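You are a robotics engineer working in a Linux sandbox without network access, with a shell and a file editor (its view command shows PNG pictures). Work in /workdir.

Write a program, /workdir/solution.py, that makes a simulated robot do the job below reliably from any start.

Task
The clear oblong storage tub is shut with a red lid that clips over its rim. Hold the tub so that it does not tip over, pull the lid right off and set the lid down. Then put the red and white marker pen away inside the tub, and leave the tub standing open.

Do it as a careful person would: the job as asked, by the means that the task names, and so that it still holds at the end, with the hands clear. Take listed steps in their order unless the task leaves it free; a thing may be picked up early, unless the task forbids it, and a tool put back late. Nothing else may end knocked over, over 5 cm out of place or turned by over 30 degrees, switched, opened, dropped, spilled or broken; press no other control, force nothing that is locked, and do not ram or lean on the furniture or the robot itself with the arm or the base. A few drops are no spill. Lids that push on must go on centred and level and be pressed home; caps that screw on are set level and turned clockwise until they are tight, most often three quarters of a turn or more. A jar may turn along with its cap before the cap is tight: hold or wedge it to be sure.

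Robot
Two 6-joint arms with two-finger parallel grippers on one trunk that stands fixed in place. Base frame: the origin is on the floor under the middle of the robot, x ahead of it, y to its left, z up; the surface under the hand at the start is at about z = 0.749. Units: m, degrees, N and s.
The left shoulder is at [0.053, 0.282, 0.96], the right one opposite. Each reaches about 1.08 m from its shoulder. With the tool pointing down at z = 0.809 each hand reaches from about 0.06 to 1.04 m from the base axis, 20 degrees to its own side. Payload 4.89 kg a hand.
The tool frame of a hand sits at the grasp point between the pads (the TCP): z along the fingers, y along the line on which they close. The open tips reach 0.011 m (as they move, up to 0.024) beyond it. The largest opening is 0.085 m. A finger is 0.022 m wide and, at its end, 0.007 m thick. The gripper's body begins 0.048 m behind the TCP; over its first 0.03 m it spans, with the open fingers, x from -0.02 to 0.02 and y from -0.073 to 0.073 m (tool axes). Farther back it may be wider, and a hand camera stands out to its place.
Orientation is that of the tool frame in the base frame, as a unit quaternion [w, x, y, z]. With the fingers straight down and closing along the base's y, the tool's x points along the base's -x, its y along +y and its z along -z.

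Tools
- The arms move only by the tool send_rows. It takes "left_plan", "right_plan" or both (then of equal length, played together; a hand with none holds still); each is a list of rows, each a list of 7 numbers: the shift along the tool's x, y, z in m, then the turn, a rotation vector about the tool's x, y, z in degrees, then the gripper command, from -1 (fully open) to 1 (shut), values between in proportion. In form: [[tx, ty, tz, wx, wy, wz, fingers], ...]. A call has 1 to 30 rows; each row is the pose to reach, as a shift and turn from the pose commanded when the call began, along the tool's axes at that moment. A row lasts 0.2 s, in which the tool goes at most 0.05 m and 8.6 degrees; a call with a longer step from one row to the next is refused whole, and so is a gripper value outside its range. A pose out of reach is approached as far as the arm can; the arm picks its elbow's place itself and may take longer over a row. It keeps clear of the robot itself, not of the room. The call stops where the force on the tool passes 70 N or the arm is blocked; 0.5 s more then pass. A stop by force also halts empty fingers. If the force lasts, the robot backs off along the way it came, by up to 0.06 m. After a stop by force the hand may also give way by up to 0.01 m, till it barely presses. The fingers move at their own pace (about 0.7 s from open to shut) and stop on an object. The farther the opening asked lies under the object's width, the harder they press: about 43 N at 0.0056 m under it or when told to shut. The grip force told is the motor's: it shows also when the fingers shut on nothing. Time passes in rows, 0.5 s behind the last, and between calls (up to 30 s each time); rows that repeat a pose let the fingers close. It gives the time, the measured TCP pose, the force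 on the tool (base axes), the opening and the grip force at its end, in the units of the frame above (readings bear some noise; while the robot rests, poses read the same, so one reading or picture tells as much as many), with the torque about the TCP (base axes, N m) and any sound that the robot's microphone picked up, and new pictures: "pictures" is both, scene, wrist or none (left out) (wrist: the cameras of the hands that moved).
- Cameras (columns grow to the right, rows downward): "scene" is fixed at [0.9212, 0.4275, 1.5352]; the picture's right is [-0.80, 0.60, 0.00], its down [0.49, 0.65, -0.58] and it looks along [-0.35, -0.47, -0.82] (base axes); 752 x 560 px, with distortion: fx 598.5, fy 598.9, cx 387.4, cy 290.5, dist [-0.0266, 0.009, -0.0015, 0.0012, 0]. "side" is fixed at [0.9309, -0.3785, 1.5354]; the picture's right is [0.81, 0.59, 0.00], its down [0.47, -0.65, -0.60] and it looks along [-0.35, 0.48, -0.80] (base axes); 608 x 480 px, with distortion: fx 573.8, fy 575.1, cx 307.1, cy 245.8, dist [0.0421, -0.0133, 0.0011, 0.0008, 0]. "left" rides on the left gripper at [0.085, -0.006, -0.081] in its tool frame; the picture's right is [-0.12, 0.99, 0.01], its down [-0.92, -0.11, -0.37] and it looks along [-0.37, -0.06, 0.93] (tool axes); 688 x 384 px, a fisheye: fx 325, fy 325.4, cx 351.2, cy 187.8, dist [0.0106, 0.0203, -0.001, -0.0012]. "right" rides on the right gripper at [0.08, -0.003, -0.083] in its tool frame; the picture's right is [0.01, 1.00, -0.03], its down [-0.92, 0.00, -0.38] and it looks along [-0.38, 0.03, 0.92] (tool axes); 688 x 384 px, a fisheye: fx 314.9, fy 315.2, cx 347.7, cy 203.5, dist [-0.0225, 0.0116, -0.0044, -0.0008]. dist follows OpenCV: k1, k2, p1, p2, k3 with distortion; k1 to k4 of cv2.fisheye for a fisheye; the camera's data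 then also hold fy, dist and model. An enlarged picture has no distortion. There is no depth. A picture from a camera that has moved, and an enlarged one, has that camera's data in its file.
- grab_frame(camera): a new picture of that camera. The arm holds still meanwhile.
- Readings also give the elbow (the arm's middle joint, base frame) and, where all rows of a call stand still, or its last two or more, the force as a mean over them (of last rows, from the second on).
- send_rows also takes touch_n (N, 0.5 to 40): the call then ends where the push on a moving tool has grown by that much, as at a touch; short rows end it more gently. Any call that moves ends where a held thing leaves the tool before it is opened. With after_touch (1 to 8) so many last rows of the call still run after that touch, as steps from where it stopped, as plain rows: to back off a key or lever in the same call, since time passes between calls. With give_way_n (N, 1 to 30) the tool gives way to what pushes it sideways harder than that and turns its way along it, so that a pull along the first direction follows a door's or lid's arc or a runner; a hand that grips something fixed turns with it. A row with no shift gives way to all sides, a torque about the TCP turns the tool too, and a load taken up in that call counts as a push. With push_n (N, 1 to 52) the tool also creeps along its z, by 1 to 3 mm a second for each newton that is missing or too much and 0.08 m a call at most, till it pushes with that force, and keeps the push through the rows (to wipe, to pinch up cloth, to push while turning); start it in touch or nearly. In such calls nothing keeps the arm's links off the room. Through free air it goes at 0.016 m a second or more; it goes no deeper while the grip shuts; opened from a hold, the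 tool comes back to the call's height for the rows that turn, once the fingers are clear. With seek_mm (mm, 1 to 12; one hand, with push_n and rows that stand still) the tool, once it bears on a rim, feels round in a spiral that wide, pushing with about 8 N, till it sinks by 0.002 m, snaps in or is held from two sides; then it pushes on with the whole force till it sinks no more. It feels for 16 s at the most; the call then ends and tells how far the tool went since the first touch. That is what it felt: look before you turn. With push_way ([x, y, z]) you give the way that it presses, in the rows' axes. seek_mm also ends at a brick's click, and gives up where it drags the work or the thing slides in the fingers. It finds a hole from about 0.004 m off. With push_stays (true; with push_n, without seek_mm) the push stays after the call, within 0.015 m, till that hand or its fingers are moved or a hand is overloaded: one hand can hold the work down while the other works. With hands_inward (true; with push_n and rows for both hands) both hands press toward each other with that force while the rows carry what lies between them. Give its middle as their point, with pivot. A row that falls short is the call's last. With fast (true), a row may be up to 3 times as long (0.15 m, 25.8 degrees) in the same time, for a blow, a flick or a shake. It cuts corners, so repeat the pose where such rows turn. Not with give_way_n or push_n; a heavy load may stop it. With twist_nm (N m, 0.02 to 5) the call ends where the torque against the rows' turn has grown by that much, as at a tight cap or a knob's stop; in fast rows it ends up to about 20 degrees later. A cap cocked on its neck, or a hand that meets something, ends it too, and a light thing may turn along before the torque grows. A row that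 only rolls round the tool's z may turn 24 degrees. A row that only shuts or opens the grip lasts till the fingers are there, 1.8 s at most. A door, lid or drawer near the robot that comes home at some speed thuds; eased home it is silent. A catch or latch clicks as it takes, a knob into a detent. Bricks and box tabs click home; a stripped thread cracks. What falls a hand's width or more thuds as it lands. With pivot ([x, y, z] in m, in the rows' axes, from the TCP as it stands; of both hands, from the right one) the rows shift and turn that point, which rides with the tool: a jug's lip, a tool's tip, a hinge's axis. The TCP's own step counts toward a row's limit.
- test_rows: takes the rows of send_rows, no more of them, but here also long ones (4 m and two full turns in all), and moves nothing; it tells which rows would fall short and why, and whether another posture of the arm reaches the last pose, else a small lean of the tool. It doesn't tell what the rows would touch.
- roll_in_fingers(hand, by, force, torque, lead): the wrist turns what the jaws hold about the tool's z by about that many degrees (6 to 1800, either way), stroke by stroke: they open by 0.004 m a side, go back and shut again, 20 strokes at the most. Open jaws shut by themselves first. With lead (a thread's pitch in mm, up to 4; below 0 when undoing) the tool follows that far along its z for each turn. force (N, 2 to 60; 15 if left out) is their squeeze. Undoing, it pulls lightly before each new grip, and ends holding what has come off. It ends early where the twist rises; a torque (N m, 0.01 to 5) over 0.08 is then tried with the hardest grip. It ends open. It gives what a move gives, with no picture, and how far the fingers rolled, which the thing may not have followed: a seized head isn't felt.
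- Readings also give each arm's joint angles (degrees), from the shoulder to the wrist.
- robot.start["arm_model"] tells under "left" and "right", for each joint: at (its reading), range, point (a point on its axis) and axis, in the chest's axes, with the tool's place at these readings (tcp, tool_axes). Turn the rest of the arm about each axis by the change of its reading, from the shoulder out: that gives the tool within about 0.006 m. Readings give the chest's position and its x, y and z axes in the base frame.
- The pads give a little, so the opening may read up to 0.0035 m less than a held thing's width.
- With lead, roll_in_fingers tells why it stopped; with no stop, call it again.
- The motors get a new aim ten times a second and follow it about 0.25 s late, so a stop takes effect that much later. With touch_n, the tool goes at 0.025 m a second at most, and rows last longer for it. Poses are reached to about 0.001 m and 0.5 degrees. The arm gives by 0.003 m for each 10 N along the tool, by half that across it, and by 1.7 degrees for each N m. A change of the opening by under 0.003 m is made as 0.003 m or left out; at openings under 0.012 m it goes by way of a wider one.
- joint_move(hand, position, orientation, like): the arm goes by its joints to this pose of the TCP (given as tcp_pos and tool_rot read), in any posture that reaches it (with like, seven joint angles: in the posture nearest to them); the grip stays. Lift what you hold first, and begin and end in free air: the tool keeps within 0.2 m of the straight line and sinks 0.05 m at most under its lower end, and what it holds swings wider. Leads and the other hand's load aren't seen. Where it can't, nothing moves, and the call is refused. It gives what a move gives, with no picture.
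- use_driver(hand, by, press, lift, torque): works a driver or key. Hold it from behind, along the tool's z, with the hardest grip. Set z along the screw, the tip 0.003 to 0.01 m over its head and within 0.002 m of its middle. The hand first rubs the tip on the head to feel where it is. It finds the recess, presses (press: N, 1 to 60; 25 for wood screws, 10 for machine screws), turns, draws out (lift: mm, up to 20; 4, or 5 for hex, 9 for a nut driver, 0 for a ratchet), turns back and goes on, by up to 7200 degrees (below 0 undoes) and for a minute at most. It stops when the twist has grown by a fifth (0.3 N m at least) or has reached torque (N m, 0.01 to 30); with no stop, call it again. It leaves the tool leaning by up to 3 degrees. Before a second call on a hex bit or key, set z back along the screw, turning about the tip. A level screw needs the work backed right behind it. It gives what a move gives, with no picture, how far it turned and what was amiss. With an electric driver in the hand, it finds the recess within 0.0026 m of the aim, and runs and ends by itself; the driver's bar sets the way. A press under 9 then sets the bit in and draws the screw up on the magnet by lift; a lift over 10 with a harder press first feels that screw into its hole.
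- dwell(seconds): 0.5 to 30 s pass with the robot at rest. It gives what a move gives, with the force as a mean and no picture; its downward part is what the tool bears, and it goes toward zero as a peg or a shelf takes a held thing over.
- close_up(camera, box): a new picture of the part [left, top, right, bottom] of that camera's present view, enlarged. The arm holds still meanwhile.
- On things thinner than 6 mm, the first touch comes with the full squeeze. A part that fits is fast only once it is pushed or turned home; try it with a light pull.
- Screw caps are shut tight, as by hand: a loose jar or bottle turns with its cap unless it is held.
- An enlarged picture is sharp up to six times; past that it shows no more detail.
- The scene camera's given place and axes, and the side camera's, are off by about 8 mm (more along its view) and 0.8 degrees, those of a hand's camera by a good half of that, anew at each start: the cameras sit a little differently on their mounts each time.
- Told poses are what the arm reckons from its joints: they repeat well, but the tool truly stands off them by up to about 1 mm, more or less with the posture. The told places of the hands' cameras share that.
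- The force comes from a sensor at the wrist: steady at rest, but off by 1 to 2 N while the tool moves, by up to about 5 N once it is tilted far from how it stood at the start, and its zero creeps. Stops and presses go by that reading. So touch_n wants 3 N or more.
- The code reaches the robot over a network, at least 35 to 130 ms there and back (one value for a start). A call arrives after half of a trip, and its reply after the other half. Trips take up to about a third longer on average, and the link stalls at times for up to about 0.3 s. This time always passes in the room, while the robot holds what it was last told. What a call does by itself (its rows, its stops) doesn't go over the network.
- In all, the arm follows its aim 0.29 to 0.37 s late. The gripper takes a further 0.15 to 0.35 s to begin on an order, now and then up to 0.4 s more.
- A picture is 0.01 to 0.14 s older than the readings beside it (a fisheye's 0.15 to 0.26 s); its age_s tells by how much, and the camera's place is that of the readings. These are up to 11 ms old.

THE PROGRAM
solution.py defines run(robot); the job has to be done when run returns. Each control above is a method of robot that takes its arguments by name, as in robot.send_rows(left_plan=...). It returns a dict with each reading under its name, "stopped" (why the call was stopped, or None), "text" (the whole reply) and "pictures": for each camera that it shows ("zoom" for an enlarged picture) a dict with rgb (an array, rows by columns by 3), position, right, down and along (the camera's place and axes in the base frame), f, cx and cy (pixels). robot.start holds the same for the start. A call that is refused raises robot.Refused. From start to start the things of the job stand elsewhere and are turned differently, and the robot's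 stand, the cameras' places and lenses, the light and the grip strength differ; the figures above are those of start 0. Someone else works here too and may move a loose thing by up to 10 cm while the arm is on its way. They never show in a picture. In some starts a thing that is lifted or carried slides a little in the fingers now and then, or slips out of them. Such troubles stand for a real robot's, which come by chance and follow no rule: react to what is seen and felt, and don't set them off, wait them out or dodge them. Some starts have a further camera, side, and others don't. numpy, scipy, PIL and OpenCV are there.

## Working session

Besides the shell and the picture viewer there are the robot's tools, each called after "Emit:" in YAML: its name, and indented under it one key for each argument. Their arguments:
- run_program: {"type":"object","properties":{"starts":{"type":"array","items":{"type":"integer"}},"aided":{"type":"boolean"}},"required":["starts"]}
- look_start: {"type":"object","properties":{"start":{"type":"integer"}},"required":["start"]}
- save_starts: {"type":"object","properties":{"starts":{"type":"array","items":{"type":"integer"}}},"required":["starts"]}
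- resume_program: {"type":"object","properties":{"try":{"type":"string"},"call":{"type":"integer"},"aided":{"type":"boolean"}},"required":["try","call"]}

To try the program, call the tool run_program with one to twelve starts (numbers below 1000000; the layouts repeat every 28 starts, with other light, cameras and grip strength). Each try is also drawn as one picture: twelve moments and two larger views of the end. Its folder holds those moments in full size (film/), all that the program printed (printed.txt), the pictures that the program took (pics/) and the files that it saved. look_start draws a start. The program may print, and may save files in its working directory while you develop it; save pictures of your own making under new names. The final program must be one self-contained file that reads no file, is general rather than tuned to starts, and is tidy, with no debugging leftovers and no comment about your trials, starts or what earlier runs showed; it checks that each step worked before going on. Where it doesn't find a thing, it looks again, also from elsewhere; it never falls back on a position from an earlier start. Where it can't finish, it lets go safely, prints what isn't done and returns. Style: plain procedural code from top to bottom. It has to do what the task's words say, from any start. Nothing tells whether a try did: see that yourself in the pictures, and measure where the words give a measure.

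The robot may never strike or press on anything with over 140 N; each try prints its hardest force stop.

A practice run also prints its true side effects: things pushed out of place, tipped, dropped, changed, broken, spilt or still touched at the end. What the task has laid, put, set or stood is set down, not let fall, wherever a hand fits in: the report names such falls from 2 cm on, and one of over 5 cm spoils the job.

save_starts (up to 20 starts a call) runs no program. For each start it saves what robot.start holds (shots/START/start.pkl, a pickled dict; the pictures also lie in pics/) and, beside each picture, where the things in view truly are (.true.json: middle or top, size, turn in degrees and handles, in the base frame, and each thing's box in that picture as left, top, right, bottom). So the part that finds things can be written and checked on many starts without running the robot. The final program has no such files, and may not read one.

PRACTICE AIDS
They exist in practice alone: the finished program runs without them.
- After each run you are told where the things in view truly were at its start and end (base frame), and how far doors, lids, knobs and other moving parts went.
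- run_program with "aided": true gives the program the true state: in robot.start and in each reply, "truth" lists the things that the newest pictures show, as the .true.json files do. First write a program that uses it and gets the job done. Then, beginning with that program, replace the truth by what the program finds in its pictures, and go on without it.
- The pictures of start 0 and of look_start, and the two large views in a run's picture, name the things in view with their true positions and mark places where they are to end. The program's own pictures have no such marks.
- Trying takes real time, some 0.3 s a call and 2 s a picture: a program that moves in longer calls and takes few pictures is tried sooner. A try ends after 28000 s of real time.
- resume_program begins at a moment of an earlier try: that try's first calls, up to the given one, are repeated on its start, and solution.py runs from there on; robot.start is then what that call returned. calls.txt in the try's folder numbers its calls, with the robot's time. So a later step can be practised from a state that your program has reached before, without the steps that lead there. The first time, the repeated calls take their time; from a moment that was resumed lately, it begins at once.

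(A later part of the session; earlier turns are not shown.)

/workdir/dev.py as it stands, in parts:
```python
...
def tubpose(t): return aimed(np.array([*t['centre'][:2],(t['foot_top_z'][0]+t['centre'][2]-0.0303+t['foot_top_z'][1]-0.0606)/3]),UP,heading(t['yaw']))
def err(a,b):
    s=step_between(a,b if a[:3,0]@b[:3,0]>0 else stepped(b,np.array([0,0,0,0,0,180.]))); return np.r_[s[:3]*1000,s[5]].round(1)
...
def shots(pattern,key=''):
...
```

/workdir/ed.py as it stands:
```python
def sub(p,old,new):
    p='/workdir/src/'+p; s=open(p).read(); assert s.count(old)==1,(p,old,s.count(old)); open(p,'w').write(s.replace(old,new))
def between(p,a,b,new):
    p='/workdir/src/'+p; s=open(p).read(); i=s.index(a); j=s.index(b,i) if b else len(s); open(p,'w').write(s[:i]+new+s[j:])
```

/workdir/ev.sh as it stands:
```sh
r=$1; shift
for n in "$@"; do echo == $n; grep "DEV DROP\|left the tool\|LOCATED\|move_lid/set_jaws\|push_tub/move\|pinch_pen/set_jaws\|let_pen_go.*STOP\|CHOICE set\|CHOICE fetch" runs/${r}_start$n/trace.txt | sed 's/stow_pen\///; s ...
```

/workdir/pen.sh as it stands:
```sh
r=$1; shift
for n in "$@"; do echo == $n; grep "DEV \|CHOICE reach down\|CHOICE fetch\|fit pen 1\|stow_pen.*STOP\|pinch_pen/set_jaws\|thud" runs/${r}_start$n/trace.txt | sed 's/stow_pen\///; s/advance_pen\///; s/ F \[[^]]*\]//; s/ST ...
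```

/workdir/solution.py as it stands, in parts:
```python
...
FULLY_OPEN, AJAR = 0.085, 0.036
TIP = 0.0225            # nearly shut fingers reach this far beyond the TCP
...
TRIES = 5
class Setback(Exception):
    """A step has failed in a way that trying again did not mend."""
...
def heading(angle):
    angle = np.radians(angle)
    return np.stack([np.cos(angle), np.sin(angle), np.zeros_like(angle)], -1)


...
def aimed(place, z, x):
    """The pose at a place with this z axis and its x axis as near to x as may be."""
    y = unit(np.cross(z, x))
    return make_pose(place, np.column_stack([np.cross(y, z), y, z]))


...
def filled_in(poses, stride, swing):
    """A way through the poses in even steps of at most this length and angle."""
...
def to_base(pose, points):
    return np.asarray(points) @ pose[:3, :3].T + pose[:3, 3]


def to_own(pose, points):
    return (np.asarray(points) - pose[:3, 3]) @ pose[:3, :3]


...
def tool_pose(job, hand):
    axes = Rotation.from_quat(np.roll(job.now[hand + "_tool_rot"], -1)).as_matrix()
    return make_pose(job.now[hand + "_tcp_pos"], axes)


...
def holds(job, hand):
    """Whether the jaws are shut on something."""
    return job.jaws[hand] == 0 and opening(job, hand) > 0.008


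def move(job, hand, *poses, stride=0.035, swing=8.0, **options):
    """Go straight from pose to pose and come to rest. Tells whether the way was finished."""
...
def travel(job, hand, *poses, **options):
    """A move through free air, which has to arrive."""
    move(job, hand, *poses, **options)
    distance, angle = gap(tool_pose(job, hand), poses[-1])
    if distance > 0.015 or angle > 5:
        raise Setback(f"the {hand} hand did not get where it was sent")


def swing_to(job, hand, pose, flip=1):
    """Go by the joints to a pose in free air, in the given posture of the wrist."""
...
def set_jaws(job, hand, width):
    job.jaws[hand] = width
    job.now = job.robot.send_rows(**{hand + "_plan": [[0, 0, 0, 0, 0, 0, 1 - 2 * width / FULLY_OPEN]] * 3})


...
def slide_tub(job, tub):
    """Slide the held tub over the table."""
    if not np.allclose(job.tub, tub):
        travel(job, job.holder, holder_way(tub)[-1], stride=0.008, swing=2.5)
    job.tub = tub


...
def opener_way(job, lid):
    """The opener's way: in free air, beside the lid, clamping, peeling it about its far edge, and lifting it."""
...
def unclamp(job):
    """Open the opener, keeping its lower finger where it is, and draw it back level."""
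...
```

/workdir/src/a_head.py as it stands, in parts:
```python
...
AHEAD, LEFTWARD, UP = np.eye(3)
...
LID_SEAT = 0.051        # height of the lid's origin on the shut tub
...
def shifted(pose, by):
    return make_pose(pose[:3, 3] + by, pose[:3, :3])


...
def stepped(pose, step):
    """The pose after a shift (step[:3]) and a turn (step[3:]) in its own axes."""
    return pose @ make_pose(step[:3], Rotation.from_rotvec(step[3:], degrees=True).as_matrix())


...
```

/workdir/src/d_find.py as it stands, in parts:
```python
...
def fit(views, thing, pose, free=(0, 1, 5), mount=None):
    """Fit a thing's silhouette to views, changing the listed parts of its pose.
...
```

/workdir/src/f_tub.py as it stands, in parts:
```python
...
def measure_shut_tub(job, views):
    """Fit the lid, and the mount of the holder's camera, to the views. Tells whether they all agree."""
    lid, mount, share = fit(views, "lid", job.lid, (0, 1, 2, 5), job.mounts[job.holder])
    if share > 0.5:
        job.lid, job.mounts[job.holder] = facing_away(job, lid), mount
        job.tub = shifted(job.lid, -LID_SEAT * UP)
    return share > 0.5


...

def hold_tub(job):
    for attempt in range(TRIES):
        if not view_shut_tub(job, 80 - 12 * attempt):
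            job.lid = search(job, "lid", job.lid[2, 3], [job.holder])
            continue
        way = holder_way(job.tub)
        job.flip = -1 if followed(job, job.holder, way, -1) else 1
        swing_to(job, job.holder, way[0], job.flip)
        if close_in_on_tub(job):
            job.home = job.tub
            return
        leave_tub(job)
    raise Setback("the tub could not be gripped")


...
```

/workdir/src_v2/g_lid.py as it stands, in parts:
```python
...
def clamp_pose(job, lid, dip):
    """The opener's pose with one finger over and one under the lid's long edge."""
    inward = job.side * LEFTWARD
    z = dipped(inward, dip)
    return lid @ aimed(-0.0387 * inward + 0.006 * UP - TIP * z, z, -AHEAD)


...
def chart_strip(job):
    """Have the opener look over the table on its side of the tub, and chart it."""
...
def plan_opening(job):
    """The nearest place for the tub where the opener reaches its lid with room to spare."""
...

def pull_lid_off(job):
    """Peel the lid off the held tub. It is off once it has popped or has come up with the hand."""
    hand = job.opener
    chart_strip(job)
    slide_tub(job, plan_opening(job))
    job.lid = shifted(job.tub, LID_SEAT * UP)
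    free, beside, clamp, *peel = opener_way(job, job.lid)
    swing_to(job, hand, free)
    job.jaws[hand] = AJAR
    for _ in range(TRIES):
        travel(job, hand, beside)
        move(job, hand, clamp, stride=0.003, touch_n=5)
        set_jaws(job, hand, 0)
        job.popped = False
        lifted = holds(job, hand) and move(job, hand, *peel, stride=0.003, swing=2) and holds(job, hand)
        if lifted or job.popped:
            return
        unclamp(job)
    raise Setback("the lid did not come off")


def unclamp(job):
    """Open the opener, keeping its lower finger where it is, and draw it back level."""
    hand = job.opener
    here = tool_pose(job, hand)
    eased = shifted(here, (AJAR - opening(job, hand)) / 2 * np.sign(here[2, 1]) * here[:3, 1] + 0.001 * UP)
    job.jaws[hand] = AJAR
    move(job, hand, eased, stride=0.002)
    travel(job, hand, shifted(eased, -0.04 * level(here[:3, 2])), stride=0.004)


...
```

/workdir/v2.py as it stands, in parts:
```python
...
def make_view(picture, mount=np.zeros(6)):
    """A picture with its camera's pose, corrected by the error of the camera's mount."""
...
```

```bash
cd /workdir && cat > t7.py <<'E'
from dev import *
for run in ('032_start19','026_start85','022_start39','030_start45'):
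    ss=list(shots(run))
    top=[s for s in ss if 'view_shut_tub' in s.who]; cl=[s for s in ss if 'close_in_on_tub' in s.who]
    T={k:v for s in top for k,v in s.T.items()}; true=shifted(tubpose(T['trimmings tub']),LID_SEAT*UP)
    for a in range(len(top)//3):
      for mv in ([0,0,0],[0,0.005,0],[0,0.01,0],[0.01,0,0],[0.02,0,0],[0.04,0,0],[0.03,0.03,0])[:7 if a==0 else 1]:
        views=[make_view(s.view.lens) for s in top[3*a:3*a+3]]
        p,m,s3=fit(views,'lid',shifted(true,np.array([.004,.004,.01])),(0,1,2,5),np.zeros(6))
        v=make_view(cl[a].view.lens); v.told=shifted(v.told,-true[:3,:3]@np.array(mv)); v.pose=stepped(v.told,m)
        p4,m4,s4=fit(views+[v],'lid',p,(0,1,2,5),m); print(run,a,mv,err(true,p),round(s3,2),err(true,p4),round(s4,2),(m4*[1000,1000,1000,1,1,1]).round(1))
E
python t7.py
```

```text
032_start19 0 [0, 0, 0] [-1.   1.3 -1.2  0.2] 0.97 [-1.  -0.6  2.2  0.5] 0.82 [-4.7  1.8  0.6 -0.3  0.2 -0.3]
032_start19 0 [0, 0.005, 0] [-1.   1.3 -1.2  0.2] 0.97 [-2.3 -2.9  4.4  0.7] 0.11 [-6.8  1.2 -1.7 -0.3  0.1 -0.4]
032_start19 0 [0, 0.01, 0] [-1.   1.3 -1.2  0.2] 0.97 [-5.1 -5.9  8.4  0.7] 0.05 [-8.7  0.3 -6.3 -0.2 -0.1 -0.4]
032_start19 0 [0.01, 0, 0] [-1.   1.3 -1.2  0.2] 0.97 [-1.2 -0.2 -2.2  0.4] 0.53 [-3.7  0.4  5.3 -0.3  0.1 -0.2]
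032_start19 0 [0.02, 0, 0] [-1.   1.3 -1.2  0.2] 0.97 [-0.5  0.2 -6.1  0.4] 0.47 [-2.9 -0.2  8.3 -0.1  0.1 -0.2]
032_start19 0 [0.04, 0, 0] [-1.   1.3 -1.2  0.2] 0.97 [  0.2   1.  -13.6   0.5] 0.46 [-1.6 -1.7 14.9  0.1  0.1 -0.2]
032_start19 0 [0.03, 0.03, 0] [-1.   1.3 -1.2  0.2] 0.97 [-0.6  1.4 -4.8  0.2] 0.03 [-0.8  0.6  7.1 -0.1  0.   0. ]
032_start19 1 [0, 0, 0] [-1.   1.2 -1.2  0.2] 0.99 [-0.8 -0.7  2.1  0.6] 0.86 [-4.3  2.   0.7 -0.3  0.1 -0.3]
032_start19 2 [0, 0, 0] [-1.1  1.1 -0.9  0.2] 0.99 [-1.3 -1.   2.4  0.5] 0.94 [-4.3  2.1  0.3 -0.3  0.1 -0.3]
026_start85 0 [0, 0, 0] [ 0.5 -0.8 -0.5 -1. ] 0.99 [ 0.6 -0.8 -0.6 -0.8] 0.99 [ 1.3  3.8 10.2 -0.3  0.2 -0.2]
026_start85 0 [0, 0.005, 0] [ 0.5 -0.8 -0.5 -1. ] 0.99 [ 0.5 -2.1 -0.3 -0.4] 0.93 [-1.1  4.   9.9 -0.3  0.4 -0.6]
026_start85 0 [0, 0.01, 0] [ 0.5 -0.8 -0.5 -1. ] 0.99 [-0.5 -4.   1.1 -0.1] 0.46 [-3.4  4.1  7.9 -0.3  0.3 -0.8]
026_start85 0 [0.01, 0, 0] [ 0.5 -0.8 -0.5 -1. ] 0.99 [ 0.5 -0.8 -3.6 -0.9] 0.74 [ 1.3  2.4 13.4 -0.3  0.2 -0.1]
026_start85 0 [0.02, 0, 0] [ 0.5 -0.8 -0.5 -1. ] 0.99 [ 0.5 -0.9 -2.4 -0.9] 0.57 [ 1.4  3.1 12.1 -0.3  0.2 -0.1]
026_start85 0 [0.04, 0, 0] [ 0.5 -0.8 -0.5 -1. ] 0.99 [ 0.5 -0.9 -1.3 -0.8] 0.46 [ 1.3  3.7 10.9 -0.2  0.2 -0.2]
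026_start85 0 [0.03, 0.03, 0] [ 0.5 -0.8 -0.5 -1. ] 0.99 [ 0.7 -0.7 -3.8 -1.1] 0.02 [ 1.8  2.8 12.9 -0.2  0.1 -0. ]
022_start39 0 [0, 0, 0] [-12.   -0.6  22.8  16.4] 0.01 [-56.3 -13.1  34.2  26. ] 0.01 [ 0.4  1.1  0.9 -0.1  0.  -0. ]
022_start39 0 [0, 0.005, 0] [-12.   -0.6  22.8  16.4] 0.01 [-53.3 -11.1  34.5  21.4] 0.01 [ 1.5  2.1  2.4 -0.1  0.1 -0. ]
022_start39 0 [0, 0.01, 0] [-12.   -0.6  22.8  16.4] 0.01 [-55.8  -8.2  22.3  32.8] 0.01 [ 1.   0.7  1.5 -0.   0.1  0. ]
022_start39 0 [0.01, 0, 0] [-12.   -0.6  22.8  16.4] 0.01 [-56.5 -12.6  32.4  28. ] 0.01 [ 0.7  1.   1.8 -0.1  0.  -0. ]
022_start39 0 [0.02, 0, 0] [-12.   -0.6  22.8  16.4] 0.01 [-51.7 -11.9  31.4  21.2] 0.01 [ 1.1  1.2  1.2 -0.1  0.1 -0. ]
022_start39 0 [0.04, 0, 0] [-12.   -0.6  22.8  16.4] 0.01 [-36.2 -12.6  25.9   6.1] 0.02 [ 0.2  2.8  2.8 -0.2  0.   0. ]
022_start39 0 [0.03, 0.03, 0] [-12.   -0.6  22.8  16.4] 0.01 [-32.5  -1.1   9.   19.6] 0.01 [ 0.1 -1.1 -0.6  0.1  0.   0. ]
022_start39 1 [0, 0, 0] [ 0.   0.7  1.7 -0.1] 1.0 [-0.   0.7  1.7 -0.1] 0.0 [-1.9  0.9  2.  -0.2  0.   0.1]
030_start45 0 [0, 0, 0] [-1.  -1.   5.1 -0.3] 0.98 [-0.9 -0.7 -0.6 -0.5] 0.98 [ 4.8 -4.6  0.1  0.1  0.2  0.2]
030_start45 0 [0, 0.005, 0] [-1.  -1.   5.1 -0.3] 0.98 [-0.9 -2.  -0.7 -0.3] 0.96 [ 2.1 -4.4  0.   0.2  0.4 -0.1]
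030_start45 0 [0, 0.01, 0] [-1.  -1.   5.1 -0.3] 0.98 [-1.5 -3.6 -0.2 -0.1] 0.71 [-0.6 -4.1 -0.8  0.2  0.4 -0.3]
030_start45 0 [0.01, 0, 0] [-1.  -1.   5.1 -0.3] 0.98 [-1.  -0.6 -2.6 -0.5] 0.6 [ 4.6 -5.2  2.3  0.2  0.2  0.2]
030_start45 0 [0.02, 0, 0] [-1.  -1.   5.1 -0.3] 0.98 [-0.9 -0.7 -1.2 -0.5] 0.54 [ 4.6 -4.5  0.6  0.2  0.2  0.2]
030_start45 0 [0.04, 0, 0] [-1.  -1.   5.1 -0.3] 0.98 [-0.9 -0.8 -0.4 -0.6] 0.43 [ 4.5 -4.1 -0.3  0.2  0.2  0.2]
030_start45 0 [0.03, 0.03, 0] [-1.  -1.   5.1 -0.3] 0.98 [-1.  -1.   5.1 -0.3] 0.0 [ 4.1 -2.2 -4.8  0.1  0.3  0. ]
```

```bash
cd /workdir && python - <<'E'
from ed import *
sub('f_tub.py','''    if share > 0.5:''','''    if share > job.least_share:''')
sub('f_tub.py','''    return share > 0.5''','''    return share > job.least_share''')
sub('f_tub.py','''def hold_tub(job):
    for attempt in range(TRIES):
''','''def hold_tub(job):
    """Each new attempt looks from other sides, and allows more for glare and red things behind the lid."""
    for attempt in range(TRIES):
        job.least_share = 0.65 - 0.06 * attempt
''')
E
cat src/*.py > solution.py; awk 'length>120' src/[a-y]_*.py; python -c "import solution"; sed -n 42,53p runs/031_start19/calls.txt
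```

```text
42 67.9 s send_rows
43 70.7 s joint_move
44 71.7 s dwell
45 74.0 s send_rows
46 78.5 s send_rows
47 80.4 s send_rows
48 82.7 s send_rows
49 85.8 s send_rows
50 88.9 s send_rows
51 90.6 s send_rows
52 92.7 s send_rows
53 95.4 s joint_move
```

Emit:
run_program:
  starts: [19,47,75,50]
  aided: true

```text
start 19: the program ran to its end; ended at 142 s after 63 calls; force stops 0; side effects: none; picture: runs/033_start19/film.png
truly, at the start (base frame, m): trimmings tub middle [0.874, 0.037, 0.77], turned -52.0 degrees; marker pen middle [0.761, -0.053, 0.749], turned 148.0 degrees; small spray bottle trigger middle [0.721, -0.278, 0.92], turned to -0.0 degrees (shut 0.0, open 20.0); small spray bottle middle [0.732, -0.306, 0.852], turned -70.0 degrees; hand vacuum power button middle [0.513, -0.57, 0.892], slid to -0.0 (shut 0.0, open 0.002); hand vacuum middle [0.569, -0.512, 0.816], turned -134.0 degrees; lid middle [0.874, 0.037, 0.799], turned -52.0 degrees; box lid middle [0.87, -0.249, 0.836], turned -110.0 degrees; gift box middle [0.87, -0.249, 0.788], turned -110.0 degrees; kitchen scale tare button middle [0.751, -0.523, 0.759], slid to -0.0 (shut 0.0, open 0.002)
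truly, at the end (base frame, m): trimmings tub middle [0.879, 0.036, 0.77], turned -66.0 degrees; marker pen middle [0.761, -0.053, 0.749], turned 148.0 degrees; lid middle [0.879, 0.036, 0.8], turned -66.0 degrees; small spray bottle trigger middle [0.721, -0.278, 0.92], turned to -0.0 degrees (shut 0.0, open 20.0); box lid middle [0.87, -0.249, 0.836], turned -110.0 degrees; gift box middle [0.87, -0.249, 0.788], turned -110.0 degrees; small spray bottle middle [0.732, -0.306, 0.852], turned -70.0 degrees; ball of twine middle [1.119, 0.148, 0.776], turned -130.0 degrees; gold sequin jar cap middle [1.042, -0.178, 0.813], turned -142.0 degrees; gold sequin jar middle [1.042, -0.178, 0.778], turned -142.0 degrees; glue brush middle [1.252, 0.143, 0.745], turned -122.0 degrees; pom-pom dish middle [1.016, -0.313, 0.763], turned -112.0 degrees
truly, parts that move: small spray bottle trigger turns from 0 (shut) to 20 (open) degrees: -0 at the start, -0 to -0 on the way, -0 at the end; hand vacuum power button slides from 0 (shut) to 2 (open) mm: -0 at the start, -0 to -0 on the way, -0 at the end; kitchen scale tare button slides from 0 (shut) to 2 (open) mm: -0 at the start, -0 to -0 on the way, -0 at the end
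Stopped, because the lid did not come off. Not done: pulling the lid off, setting the lid down, putting the pen into the tub.

start 47: the program ran to its end; ended at 157 s after 82 calls; force stops 0; side effects: none; picture: runs/033_start47/film.png
truly, at the start (base frame, m): trimmings tub middle [0.874, 0.037, 0.77], turned -52.0 degrees; marker pen middle [0.761, -0.053, 0.749], turned 148.0 degrees; small spray bottle trigger middle [0.721, -0.278, 0.92], turned to -0.0 degrees (shut 0.0, open 20.0); small spray bottle middle [0.732, -0.306, 0.852], turned -70.0 degrees; box lid middle [0.87, -0.249, 0.836], turned -110.0 degrees; hand vacuum power button middle [0.513, -0.57, 0.892], slid to -0.0 (shut 0.0, open 0.002); hand vacuum middle [0.569, -0.512, 0.816], turned -134.0 degrees; kitchen scale tare button middle [0.751, -0.523, 0.759], slid to -0.0 (shut 0.0, open 0.002); gift box middle [0.87, -0.249, 0.788], turned -110.0 degrees; lid middle [0.874, 0.037, 0.799], turned -52.0 degrees; ink pad lid middle [0.678, -0.618, 0.756], turned to -0.0 degrees (shut 0.0, open 178.0); ink pad middle [0.68, -0.62, 0.747], turned -141.0 degrees; kitchen scale middle [0.845, -0.561, 0.749], turned -145.0 degrees; sequin dish middle [0.953, -0.427, 0.763], turned -138.0 degrees; light green pom-pom middle [0.995, -0.316, 0.753], turned -112.0 degrees; light green pom-pom middle [0.999, -0.326, 0.753], turned -112.0 degrees
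truly, at the end (base frame, m): trimmings tub middle [0.874, 0.037, 0.77], turned -51.0 degrees; marker pen middle [0.875, 0.037, 0.753], turned 129.0 degrees; hand vacuum power button middle [0.513, -0.57, 0.892], slid to -0.0 (shut 0.0, open 0.002); hand vacuum middle [0.569, -0.512, 0.816], turned -134.0 degrees; small spray bottle trigger middle [0.721, -0.278, 0.92], turned to -0.0 degrees (shut 0.0, open 20.0)
truly, parts that move: small spray bottle trigger turns from 0 (shut) to 20 (open) degrees: -0 at the start, -0 to -0 on the way, -0 at the end; hand vacuum power button slides from 0 (shut) to 2 (open) mm: -0 at the start, -0 to -0 on the way, -0 at the end; kitchen scale tare button slides from 0 (shut) to 2 (open) mm: -0 at the start, -0 to -0 on the way, -0 at the end; ink pad lid turns from 0 (shut) to 178 (open) degrees: -0 at the start, -0 to -0 on the way, -0 at the end; top pedestal drawer slides from 0 (shut) to 455 (open) mm: 0 at the start, 0 to 0 on the way, 0 at the end
The lid lies on the table, and the pen is inside the open tub.

start 75: the program ran to its end; ended at 158 s after 82 calls; force stops 0; side effects: none; picture: runs/033_start75/film.png
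truly, at the start (base frame, m): trimmings tub middle [0.874, 0.037, 0.77], turned -52.0 degrees; marker pen middle [0.761, -0.053, 0.749], turned 148.0 degrees; small spray bottle trigger middle [0.721, -0.278, 0.92], turned to -0.0 degrees (shut 0.0, open 20.0); small spray bottle middle [0.732, -0.306, 0.852], turned -70.0 degrees; hand vacuum power button middle [0.513, -0.57, 0.892], slid to -0.0 (shut 0.0, open 0.002); box lid middle [0.87, -0.249, 0.836], turned -110.0 degrees; hand vacuum middle [0.569, -0.512, 0.816], turned -134.0 degrees; gift box middle [0.87, -0.249, 0.788], turned -110.0 degrees; lid middle [0.874, 0.037, 0.799], turned -52.0 degrees
truly, at the end (base frame, m): trimmings tub middle [0.874, 0.036, 0.77], turned -51.0 degrees; marker pen middle [0.876, 0.036, 0.753], turned 129.0 degrees; hand vacuum power button middle [0.513, -0.57, 0.892], slid to -0.0 (shut 0.0, open 0.002); hand vacuum middle [0.569, -0.512, 0.816], turned -134.0 degrees; small spray bottle trigger middle [0.721, -0.278, 0.92], turned to -0.0 degrees (shut 0.0, open 20.0)
truly, parts that move: small spray bottle trigger turns from 0 (shut) to 20 (open) degrees: -0 at the start, -0 to -0 on the way, -0 at the end; hand vacuum power button slides from 0 (shut) to 2 (open) mm: -0 at the start, -0 to -0 on the way, -0 at the end; kitchen scale tare button slides from 0 (shut) to 2 (open) mm: -0 at the start, -0 to -0 on the way, -0 at the end; ink pad lid turns from 0 (shut) to 178 (open) degrees: -0 at the start, -0 to -0 on the way, -0 at the end
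The lid lies on the table, and the pen is inside the open tub.

start 50: the program ran to its end; ended at 259 s after 138 calls; force stops 0; side effects: none; picture: runs/033_start50/film.png
truly, at the start (base frame, m): trimmings tub middle [0.889, 0.055, 0.782], turned -51.0 degrees; marker pen middle [0.821, -0.125, 0.761], turned -175.0 degrees; small spray bottle trigger middle [0.761, -0.318, 0.932], turned to -0.0 degrees (shut 0.0, open 20.0); small spray bottle middle [0.791, -0.321, 0.865], turned -6.0 degrees; hand vacuum power button middle [0.557, -0.579, 0.904], slid to -0.0 (shut 0.0, open 0.002); hand vacuum middle [0.595, -0.508, 0.828], turned -118.0 degrees; box lid middle [0.93, -0.283, 0.844], turned -163.0 degrees; kitchen scale tare button middle [0.792, -0.512, 0.771], slid to -0.0 (shut 0.0, open 0.002)
truly, at the end (base frame, m): trimmings tub middle [0.889, 0.055, 0.783], turned -50.0 degrees; marker pen middle [0.89, 0.054, 0.766], turned -51.0 degrees; hand vacuum power button middle [0.557, -0.579, 0.904], slid to -0.0 (shut 0.0, open 0.002); hand vacuum middle [0.595, -0.508, 0.828], turned -118.0 degrees; small spray bottle trigger middle [0.761, -0.318, 0.932], turned to -0.0 degrees (shut 0.0, open 20.0)
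truly, parts that move: small spray bottle trigger turns from 0 (shut) to 20 (open) degrees: -0 at the start, -0 to -0 on the way, -0 at the end; hand vacuum power button slides from 0 (shut) to 2 (open) mm: -0 at the start, -0 to -0 on the way, -0 at the end; kitchen scale tare button slides from 0 (shut) to 2 (open) mm: -0 at the start, -0 to -0 on the way, -0 at the end; top pedestal drawer slides from 0 (shut) to 455 (open) mm: 0 at the start, 0 to 0 on the way, 0 at the end
The lid lies on the table, and the pen is inside the open tub.
```

```bash
cd /workdir && grep -v "take_view\|swing_to\|sight" runs/033_start19/trace.txt | sed 's/hold_tub\///; s/pull_lid_off\///; s/ t [0-9.]* / /; s/STOP stopped in row \([0-9]*\) ([a-z]* hand): the force on the tool changed.*/TOUCH \1/; s/tilt 0 z.*//' | cut -c1-220 | head -40; for f in runs/0[23]*/trace.txt; do grep -h "pull_lid_off/set_jaws" $f | head -1 | sed 's/.* F/F/'; done | sort | awk '{print $NF}' | sort | uniq -c
```

```text
DROPS []
     fit lid 3 [0.8745 0.0385 0.7897] yaw 128.2 pitch 0.0 share 0.97 [-0.001   0.0016  0.0039 -0.1624 -0.0013  0.0593] | true [0.874, 0.037, 0.799] -52.0 
17 close_in_on_tub/move l [0.7849, 0.1525, 0.8195] F [-1.0, 1.4, 0.0] w 0.0853  
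     fit lid 4 [0.8729 0.0376 0.7933] yaw -51.5 pitch 0.0 share 0.86 [-0.0048  0.0019  0.0006 -0.3023  0.2401 -0.2686] | true [0.874, 0.037, 0.799] -52.0 
19 close_in_on_tub/move l [0.795, 0.1347, 0.7634] F [-1.0, 0.7, -0.1] w 0.0853  
     fit lid 5 [0.8729 0.0374 0.7933] yaw -51.5 pitch 0.0 share 0.78 [-0.0053  0.0018  0.0008 -0.3241  0.2695 -0.2388] | true [0.874, 0.037, 0.799] -52.0 
21 close_in_on_tub/move l [0.8415, 0.0769, 0.7635] F [-1.3, 0.9, -0.1] w 0.0853  
     fit lid 6 [0.8728 0.0373 0.7931] yaw -51.8 pitch 0.0 share 0.77 [-0.0058  0.0016  0.0009 -0.3318  0.3285 -0.0435] | true [0.874, 0.037, 0.799] -52.0 
23 close_in_on_tub/set_jaws l [0.8414, 0.0771, 0.7638] F [-1.3, 1.6, 0.0] w 0.0777  
     edge [0.8209 0.1008 0.7421] yaw -50.8 pitch 0.0 tub depth 0.082
     CHOICE reach the lid with the other hand [0.0, 0.0, -15.0] room 0.014 0.2s
27 slide_tub/travel/move l [0.8531, 0.0833, 0.764] F [-1.8, 1.3, 3.4] w 0.0777  
30 travel/move r [0.7794, -0.0026, 0.8349] F [0.0, -0.2, 1.1] w 0.0357  
31 move r [0.8192, 0.0143, 0.8109] F [0.1, -0.7, 1.0] w 0.0357  
32 set_jaws r [0.819, 0.0142, 0.8106] F [-1.1, -1.0, 0.8] w 0.0204  
33 move r [0.822, 0.0154, 0.8261] F [-0.4, -0.5, 1.7] w 0.0 STOP stopped in row 6 (right hand): the held thing left the tool; the commanded pose is now the measured one ['stopped in row 6 (right hand): the held thing lef
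34 unclamp/move r [0.8326, 0.0199, 0.8413] F [-0.1, -0.2, -0.1] w 0.0359  
35 unclamp/travel/move r [0.7952, 0.0042, 0.8417] F [0.7, 0.1, 0.4] w 0.0359  
36 travel/move r [0.7794, -0.0031, 0.835] F [0.7, 0.1, 0.7] w 0.0359  
37 move r [0.8196, 0.0143, 0.8102] F [0.3, -0.1, 0.8] w 0.0359  
38 set_jaws r [0.8193, 0.0143, 0.8103] F [-1.3, -0.7, 0.5] w 0.0204  
39 move r [0.8216, 0.0154, 0.8269] F [-0.8, -0.8, 1.3] w 0.0 STOP stopped in row 8 (right hand): the held thing left the tool; the commanded pose is now the measured one ['stopped in row 8 (right hand): the held thing le
40 unclamp/move r [0.832, 0.0198, 0.8419] F [0.0, -0.4, -0.3] w 0.0359  
41 unclamp/travel/move r [0.7955, 0.0042, 0.8416] F [0.4, 0.1, 0.4] w 0.0359  
42 travel/move r [0.7793, -0.0024, 0.8361] F [0.4, -0.3, 1.0] w 0.0359  
43 move r [0.8196, 0.014, 0.81] F [0.0, -0.5, 0.5] w 0.0359  
44 set_jaws r [0.8196, 0.014, 0.8105] F [-1.0, -0.4, 1.9] w 0.0204  
45 move r [0.821, 0.015, 0.8271] F [-0.1, -0.4, 0.7] w 0.0 STOP stopped in row 7 (right hand): the held thing left the tool; the commanded pose is now the measured one ['stopped in row 7 (right hand): the held thing left
46 unclamp/move r [0.8317, 0.0197, 0.842] F [-0.4, -0.4, 0.6] w 0.0359  
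47 unclamp/travel/move r [0.7947, 0.0037, 0.842] F [0.4, -0.4, 0.6] w 0.0359  
48 travel/move r [0.7789, -0.0027, 0.8356] F [0.8, -0.2, 1.0] w 0.0359  
49 move r [0.8198, 0.0146, 0.81] F [-0.4, -0.5, 0.7] w 0.0359  
50 set_jaws r [0.8198, 0.0146, 0.8105] F [-0.4, -0.3, 0.8] w 0.0199  
51 move r [0.8217, 0.015, 0.8267] F [-0.2, 0.1, 1.6] w 0.0 STOP stopped in row 7 (right hand): the held thing left the tool; the commanded pose is now the measured one ['stopped in row 7 (right hand): the held thing left
52 unclamp/move r [0.8319, 0.0198, 0.8417] F [0.1, -0.5, 0.3] w 0.0359  
53 unclamp/travel/move r [0.7959, 0.0031, 0.842] F [0.2, -0.2, 0.5] w 0.0359  
54 travel/move r [0.7794, -0.0024, 0.8352] F [0.0, -0.1, 0.8] w 0.0359  
55 move r [0.8191, 0.0144, 0.8104] F [-0.4, -0.2, 0.8] w 0.0359  
56 set_jaws r [0.8189, 0.0144, 0.8106] F [-0.6, -0.4, 1.1] w 0.0195  
57 move r [0.8217, 0.0148, 0.8268] F [-1.9, -0.2, 1.8] w 0.0 STOP stopped in row 7 (right hand): the held thing left the tool; the commanded pose is now the measured one ['stopped in row 7 (right hand): the held thing le
     15 0.0203
     22 0.0204
     10 0.0205
```

```bash
cd /workdir && sed -n 26,34p runs/033_start19/calls.txt && cat > exp_head.py <<'E'

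np.set_printoptions(precision=1,suppress=True,linewidth=200)
def setup(robot,x,y,z,yaw):
    job=SimpleNamespace(robot=robot,now=robot.start,jaws={'left':0,'right':AJAR},popped=False,side=1,opener='right',holder='left',arms={'right':SimpleNamespace(base=np.array([0.06,-0.42,0.96]))})
    job.lid=aimed(np.array([x,y,z]),UP,heading(yaw)); job.h0=tool_pose(job,'left'); return job
def show(job,tag):
    R=job.lid[:3,:3]; n=job.now; t=tool_pose(job,'right')
    print(tag,'tip',to_own(job.lid,to_base(t,[0,0,TIP]))[1:]*1000,'dip %.1f'%np.degrees(np.arcsin(-t[2,2])),'w %.1f'%(n['right_width']*1000),'g',n['right_finger_force'],'F',np.array(n['right_force'])@R,'| L',(tool_pose(job,'left')[:3,3]-job.h0[:3,3])@R*1000,Rotation.from_matrix(tool_pose(job,'left')[:3,:3]@job.h0[:3,:3].T).as_rotvec(degrees=True)@R,'w %.1f'%(n['left_width']*1000),'POP' if job.popped else '',(n['stopped'] or '')[:50])
E
cat > exp.py <<'E'
def run(robot):
    job=setup(robot,0.8728,0.0373,0.7931,-66.8); hand='right'
    free,beside,clamp,*peel=opener_way(job,job.lid)
    for deep in (0,1):
        travel(job,hand,beside); move(job,hand,clamp,stride=0.003,touch_n=5); show(job,'at')
        off=np.zeros(3)
        if deep:
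            set_jaws(job,hand,0.026); show(job,'loose')
            move(job,hand,shifted(clamp,0.014*clamp[:3,2]),stride=0.001,touch_n=4); show(job,'touch'); off=tool_pose(job,hand)[:3,3]-clamp[:3,3]
        set_jaws(job,hand,0); show(job,'shut'); robot.grab_frame(camera='right')
        for k,p in enumerate(filled_in([clamp,*peel[:3]],0.002,2)[1:]):
            ok=move(job,hand,shifted(p,off)); show(job,k)
            if k==3: robot.grab_frame(camera='right')
            if not ok or job.popped: break
        if job.popped: break
        unclamp(job)
E
cat src/[a-x]_*.py exp_head.py exp.py > solution.py
```

```text
26 39.3 s grab_frame
27 42.7 s send_rows
28 45.5 s joint_move
29 46.5 s dwell
30 48.8 s send_rows
31 53.3 s send_rows
32 55.2 s send_rows
33 57.0 s send_rows
34 60.1 s send_rows
```

Emit:
resume_program:
  try: "033_start19"
  call: 30

```text
start 19: the program ran to its end; ended at 62 s after 9 calls; force stops 0; side effects: trimmings tub is still touched; trimmings tub/cap is still touched; picture: runs/034_start19/film.png
truly, at the start (base frame, m): trimmings tub middle [0.874, 0.037, 0.77], turned -52.0 degrees; marker pen middle [0.761, -0.053, 0.749], turned 148.0 degrees; small spray bottle trigger middle [0.721, -0.278, 0.92], turned to -0.0 degrees (shut 0.0, open 20.0); small spray bottle middle [0.732, -0.306, 0.852], turned -70.0 degrees; hand vacuum power button middle [0.513, -0.57, 0.892], slid to -0.0 (shut 0.0, open 0.002); hand vacuum middle [0.569, -0.512, 0.816], turned -134.0 degrees; lid middle [0.874, 0.037, 0.799], turned -52.0 degrees; box lid middle [0.87, -0.249, 0.836], turned -110.0 degrees; gift box middle [0.87, -0.249, 0.788], turned -110.0 degrees; kitchen scale tare button middle [0.751, -0.523, 0.759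], slid to -0.0 (shut 0.0, open 0.002)
truly, at the end (base frame, m): trimmings tub middle [0.877, 0.037, 0.77], turned -67.0 degrees; marker pen middle [0.761, -0.053, 0.749], turned 148.0 degrees; lid middle [0.877, 0.037, 0.801], turned -67.0 degrees; box lid middle [0.87, -0.249, 0.836], turned -110.0 degrees; ball of twine middle [1.119, 0.148, 0.776], turned -130.0 degrees; gift box middle [0.87, -0.249, 0.788], turned -110.0 degrees; gold sequin jar cap middle [1.042, -0.178, 0.813], turned -142.0 degrees; gold sequin jar middle [1.042, -0.178, 0.778], turned -142.0 degrees; small spray bottle trigger middle [0.721, -0.278, 0.92], turned to -0.0 degrees (shut 0.0, open 20.0); small spray bottle middle [0.732, -0.306, 0.852], turned -70.0 degrees; pom-pom dish middle [1.016, -0.313, 0.763], turned -112.0 degrees; glue brush middle [1.252, 0.143, 0.745], turned -122.0 degrees; white glue pot middle [1.288, 0.036, 0.763], turned -116.0 degrees
truly, parts that move: small spray bottle trigger turns from 0 (shut) to 20 (open) degrees: -0 at the start, -0 to -0 on the way, -0 at the end; hand vacuum power button slides from 0 (shut) to 2 (open) mm: -0 at the start, -0 to -0 on the way, -0 at the end; kitchen scale tare button slides from 0 (shut) to 2 (open) mm: -0 at the start, -0 to -0 on the way, -0 at the end
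at tip [-39.3   6.2] dip 29.8 w 35.7 g 0.0 F [-0.2 -0.2  0.2] | L [0.1 0.1 0. ] [0. 0. 0.] w 77.7  
shut tip [-39.5   6.3] dip 29.6 w 20.4 g 41.8 F [ 0.2 -0.5  0.4] | L [0.1 0.2 0. ] [-0.1 -0.2  0.1] w 77.7  
0 tip [-38.9   6.7] dip 30.4 w 20.4 g 42.4 F [-0.5 -1.5  0.1] | L [0.1 0.4 0.4] [-0.7 -0.   0.2] w 77.7  
1 tip [-38.9   7.7] dip 32.4 w 20.4 g 41.6 F [ 1.  -1.8 -5.5] | L [-0.5  0.6  0.9] [-1.4 -0.2  0.2] w 77.7  
2 tip [-38.7   9.6] dip 33.1 w 20.4 g 41.6 F [-0.3 -1.4 -9.1] | L [-0.3  0.6  2. ] [-1.7 -0.5  0.2] w 77.7  
3 tip [-38.1  21.2] dip 33.7 w 0.0 g 33.2 F [ 0.3 -0.1 -0.2] | L [-0.6  1.4 -0.2] [0.3 0.1 0.5] w 77.7 POP stopped in row 3 (right hand): the held thing left
```

```bash
cd /workdir && sed -i 's/for deep in (0,1)/for deep in (1,)/' exp.py && cat src/[a-x]_*.py exp_head.py exp.py > solution.py
```

```text
(no output)
```

Emit:
resume_program:
  try: "033_start19"
  call: 30

```text
start 19: the program ran to its end; ended at 69 s after 13 calls; force stops 0; side effects: trimmings tub is still touched; trimmings tub/cap is still touched; picture: runs/035_start19/film.png
truly, at the start (base frame, m): trimmings tub middle [0.874, 0.037, 0.77], turned -52.0 degrees; marker pen middle [0.761, -0.053, 0.749], turned 148.0 degrees; small spray bottle trigger middle [0.721, -0.278, 0.92], turned to -0.0 degrees (shut 0.0, open 20.0); small spray bottle middle [0.732, -0.306, 0.852], turned -70.0 degrees; hand vacuum power button middle [0.513, -0.57, 0.892], slid to -0.0 (shut 0.0, open 0.002); hand vacuum middle [0.569, -0.512, 0.816], turned -134.0 degrees; lid middle [0.874, 0.037, 0.799], turned -52.0 degrees; box lid middle [0.87, -0.249, 0.836], turned -110.0 degrees; gift box middle [0.87, -0.249, 0.788], turned -110.0 degrees; kitchen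 scale tare button middle [0.751, -0.523, 0.759], slid to -0.0 (shut 0.0, open 0.002)
truly, at the end (base frame, m): trimmings tub middle [0.877, 0.036, 0.774], turned -67.0 degrees; marker pen middle [0.761, -0.053, 0.749], turned 148.0 degrees; lid middle [0.878, 0.037, 0.806], turned -67.0 degrees; box lid middle [0.87, -0.249, 0.836], turned -110.0 degrees; ball of twine middle [1.119, 0.148, 0.776], turned -130.0 degrees; gift box middle [0.87, -0.249, 0.788], turned -110.0 degrees; gold sequin jar cap middle [1.042, -0.178, 0.813], turned -142.0 degrees; gold sequin jar middle [1.042, -0.178, 0.778], turned -142.0 degrees; small spray bottle trigger middle [0.721, -0.278, 0.92], turned to -0.0 degrees (shut 0.0, open 20.0); small spray bottle middle [0.732, -0.306, 0.852], turned -70.0 degrees; pom-pom dish middle [1.016, -0.313, 0.763], turned -112.0 degrees; glue brush middle [1.252, 0.143, 0.745], turned -122.0 degrees; white glue pot middle [1.288, 0.036, 0.763], turned -116.0 degrees
truly, parts that move: small spray bottle trigger turns from 0 (shut) to 20 (open) degrees: -0 at the start, -0 to -0 on the way, -0 at the end; hand vacuum power button slides from 0 (shut) to 2 (open) mm: -0 at the start, -0 to -0 on the way, -0 at the end; kitchen scale tare button slides from 0 (shut) to 2 (open) mm: -0 at the start, -0 to -0 on the way, -0 at the end
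at tip [-39.3   6.2] dip 29.8 w 35.7 g 0.0 F [-0.2 -0.2  0.2] | L [0.1 0.1 0. ] [0. 0. 0.] w 77.7  
loose tip [-39.4   6.3] dip 29.8 w 25.6 g 0.1 F [ 0.  -0.2  0.4] | L [0.1 0.1 0. ] [0. 0. 0.] w 77.7  
touch tip [-31.6   1.1] dip 29.9 w 25.6 g 0.5 F [ 0.3 -0.7  0.4] | L [-0.   0.2  0. ] [0. 0. 0.] w 77.7  stopped in row 12 (right hand): the force on the t
shut tip [-32.3   2.1] dip 30.2 w 20.4 g 41.8 F [ 0.1 -2.8  2.4] | L [-0.1  1.3 -0.3] [0.  0.  0.3] w 77.7  
0 tip [-32.    2.5] dip 30.6 w 20.4 g 41.5 F [ 0.9 -4.1  1.4] | L [-0.4  1.4 -0.1] [-0.3 -0.1  0.3] w 77.7  
1 tip [-31.7   3.3] dip 31.4 w 20.4 g 41.5 F [ 1.1 -3.8  0.3] | L [-0.6  1.2  0.4] [-1.  -0.   0.3] w 77.7  
2 tip [-31.4   4.2] dip 32.9 w 20.4 g 41.5 F [-0.2 -4.  -1.6] | L [-0.3  1.1  0.8] [-1.7 -0.1  0.5] w 77.7  
3 tip [-31.5   5.7] dip 34.3 w 20.4 g 41.9 F [ 0.8 -3.8 -5. ] | L [-0.3  1.2  1.7] [-1.7 -0.3  0.4] w 77.7  
4 tip [-31.5   6.5] dip 35.0 w 20.8 g 42.0 F [ 0.  -3.7 -7.4] | L [-0.2  1.3  2.5] [-1.9 -0.2  0.5] w 77.7  
5 tip [-31.7  10.9] dip 36.5 w 20.4 g 41.5 F [-0.8 -2.7 -6.2] | L [0.1 1.4 2. ] [-1.1 -0.4  0.4] w 77.7 POP
```

```bash
cd /workdir && for f in runs/0[123]*/trace.txt; do grep -q "pull_lid_off/set_jaws" $f && (grep -q "heard: pop" $f && echo pop || echo nopop $f); done | sort | uniq -c; python - <<'E'
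from ed import *
sub('g_lid.py','-0.0387 * inward + 0.006 * UP','-0.0354 * inward + 0.004 * UP')
between('g_lid.py','def pull_lid_off','def unclamp','''def clamp_lid(job, clamp):
    """Feel the way in under the lid's edge till the lower finger meets the tub's wall, and shut the jaws."""
    hand = job.opener
    move(job, hand, shifted(clamp, -0.004 * clamp[:3, 2]), stride=0.003, touch_n=5)
    job.jaws[hand] = 0.027
    move(job, hand, shifted(clamp, 0.01 * clamp[:3, 2]), stride=0.001, touch_n=4)
    set_jaws(job, hand, 0)


def pull_lid_off(job):
    """Peel the lid off the held tub. It is off once it has popped or has come up with the hand."""
    hand = job.opener
    chart_strip(job)
    slide_tub(job, plan_opening(job))
    job.lid = shifted(job.tub, LID_SEAT * UP)
    free, beside, clamp, *peel = opener_way(job, job.lid)
    swing_to(job, hand, free)
    job.jaws[hand] = AJAR
    for _ in range(TRIES):
        travel(job, hand, beside)
        clamp_lid(job, clamp)
        way = [shifted(pose, tool_pose(job, hand)[:3, 3] - clamp[:3, 3]) for pose in peel]
        lifted = holds(job, hand) and move(job, hand, *way, stride=0.003, swing=2) and holds(job, hand)
        if lifted or job.popped:
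            return
        unclamp(job)
    raise Setback("the lid did not come off")


''')
E
cat src/*.py > solution.py; awk 'length>120' src/[a-y]_*.py; python -c "import solution"; grep -h "heard" runs/0[123]*/trace.txt | sed 's/^[0-9]* \([^ ]*\) .*\(heard[^]]*\).*/\1 \2/' | sort | uniq -c; sh pen.sh 033 50
```

```text
      1 nopop runs/033_start19/trace.txt
     64 pop
     64 pull_lid_off/move heard: pop'
      1 stow_pen/pick_pen_up/hover_over/swing_to heard: thud'
== 50
     CHOICE  ['left', 1.0, 10.0, 0.0, 0.0] room 0.048 0.0s
     fit pen 1 [ 0.7464 -0.1355  0.7617] yaw -175.6 pitch 0.0 share 0.00  | true [0.853, -0.183, 0.762] -171.0 
     CHOICE  ['left', -1.0, -20.0, -8.0, 0.025] room 0.022 0.2s
     fit pen 1 [ 0.8519 -0.1836  0.7617] yaw -170.6 pitch 0.0 share 0.97  | true [0.853, -0.183, 0.762] -171.0 
     fit pen 1 [ 0.8526 -0.1833  0.7617] yaw -170.7 pitch 0.0 share 0.91  | true [0.853, -0.183, 0.762] -171.0 
80 pinch_pen/set_jaws l t 148.8 [0.8199, -0.1859, 0.7821] w 0.018  
     CHOICE fetch the pen [0.18, 0.0] room 0.017 0.4s
     CHOICE  ['left', -1.0, 0.0, 0.0, 0.0] room 0.058 0.0s
     fit pen 1 [ 0.766  -0.0775  0.7617] yaw -171.2 pitch 0.0 share 0.93  | true [0.766, -0.077, 0.762] -171.0 
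     fit pen 1 [ 0.7659 -0.0775  0.7617] yaw -171.2 pitch 0.0 share 0.93  | true [0.766, -0.077, 0.762] -171.0 
101 pinch_pen/set_jaws l t 190.1 [0.7662, -0.0777, 0.7767] w 0.0163  
102 put_pen_in/move l t 195.1 [0.7686, -0.0747, 0.8168] w 0.0 STOP stopped in row 22 (left hand): the held thing left the tool; th
     CHOICE  ['left', -1.0, 0.0, 0.0, 0.0] room 0.068 0.0s
     fit pen 1 [ 0.7615 -0.0696  0.7617] yaw -64.7 pitch 0.0 share 0.92  | true [0.761, -0.07, 0.762] -65.0 
     fit pen 1 [ 0.7616 -0.0699  0.7617] yaw -64.7 pitch 0.0 share 0.94  | true [0.761, -0.07, 0.762] -65.0 
120 pinch_pen/set_jaws l t 221.9 [0.7616, -0.0693, 0.7772] w 0.0163  
124 put_pen_in/let_pen_go/move l t 237.1 [0.8889, 0.0547, 0.7914] w 0.0163 TOUCH 20
```

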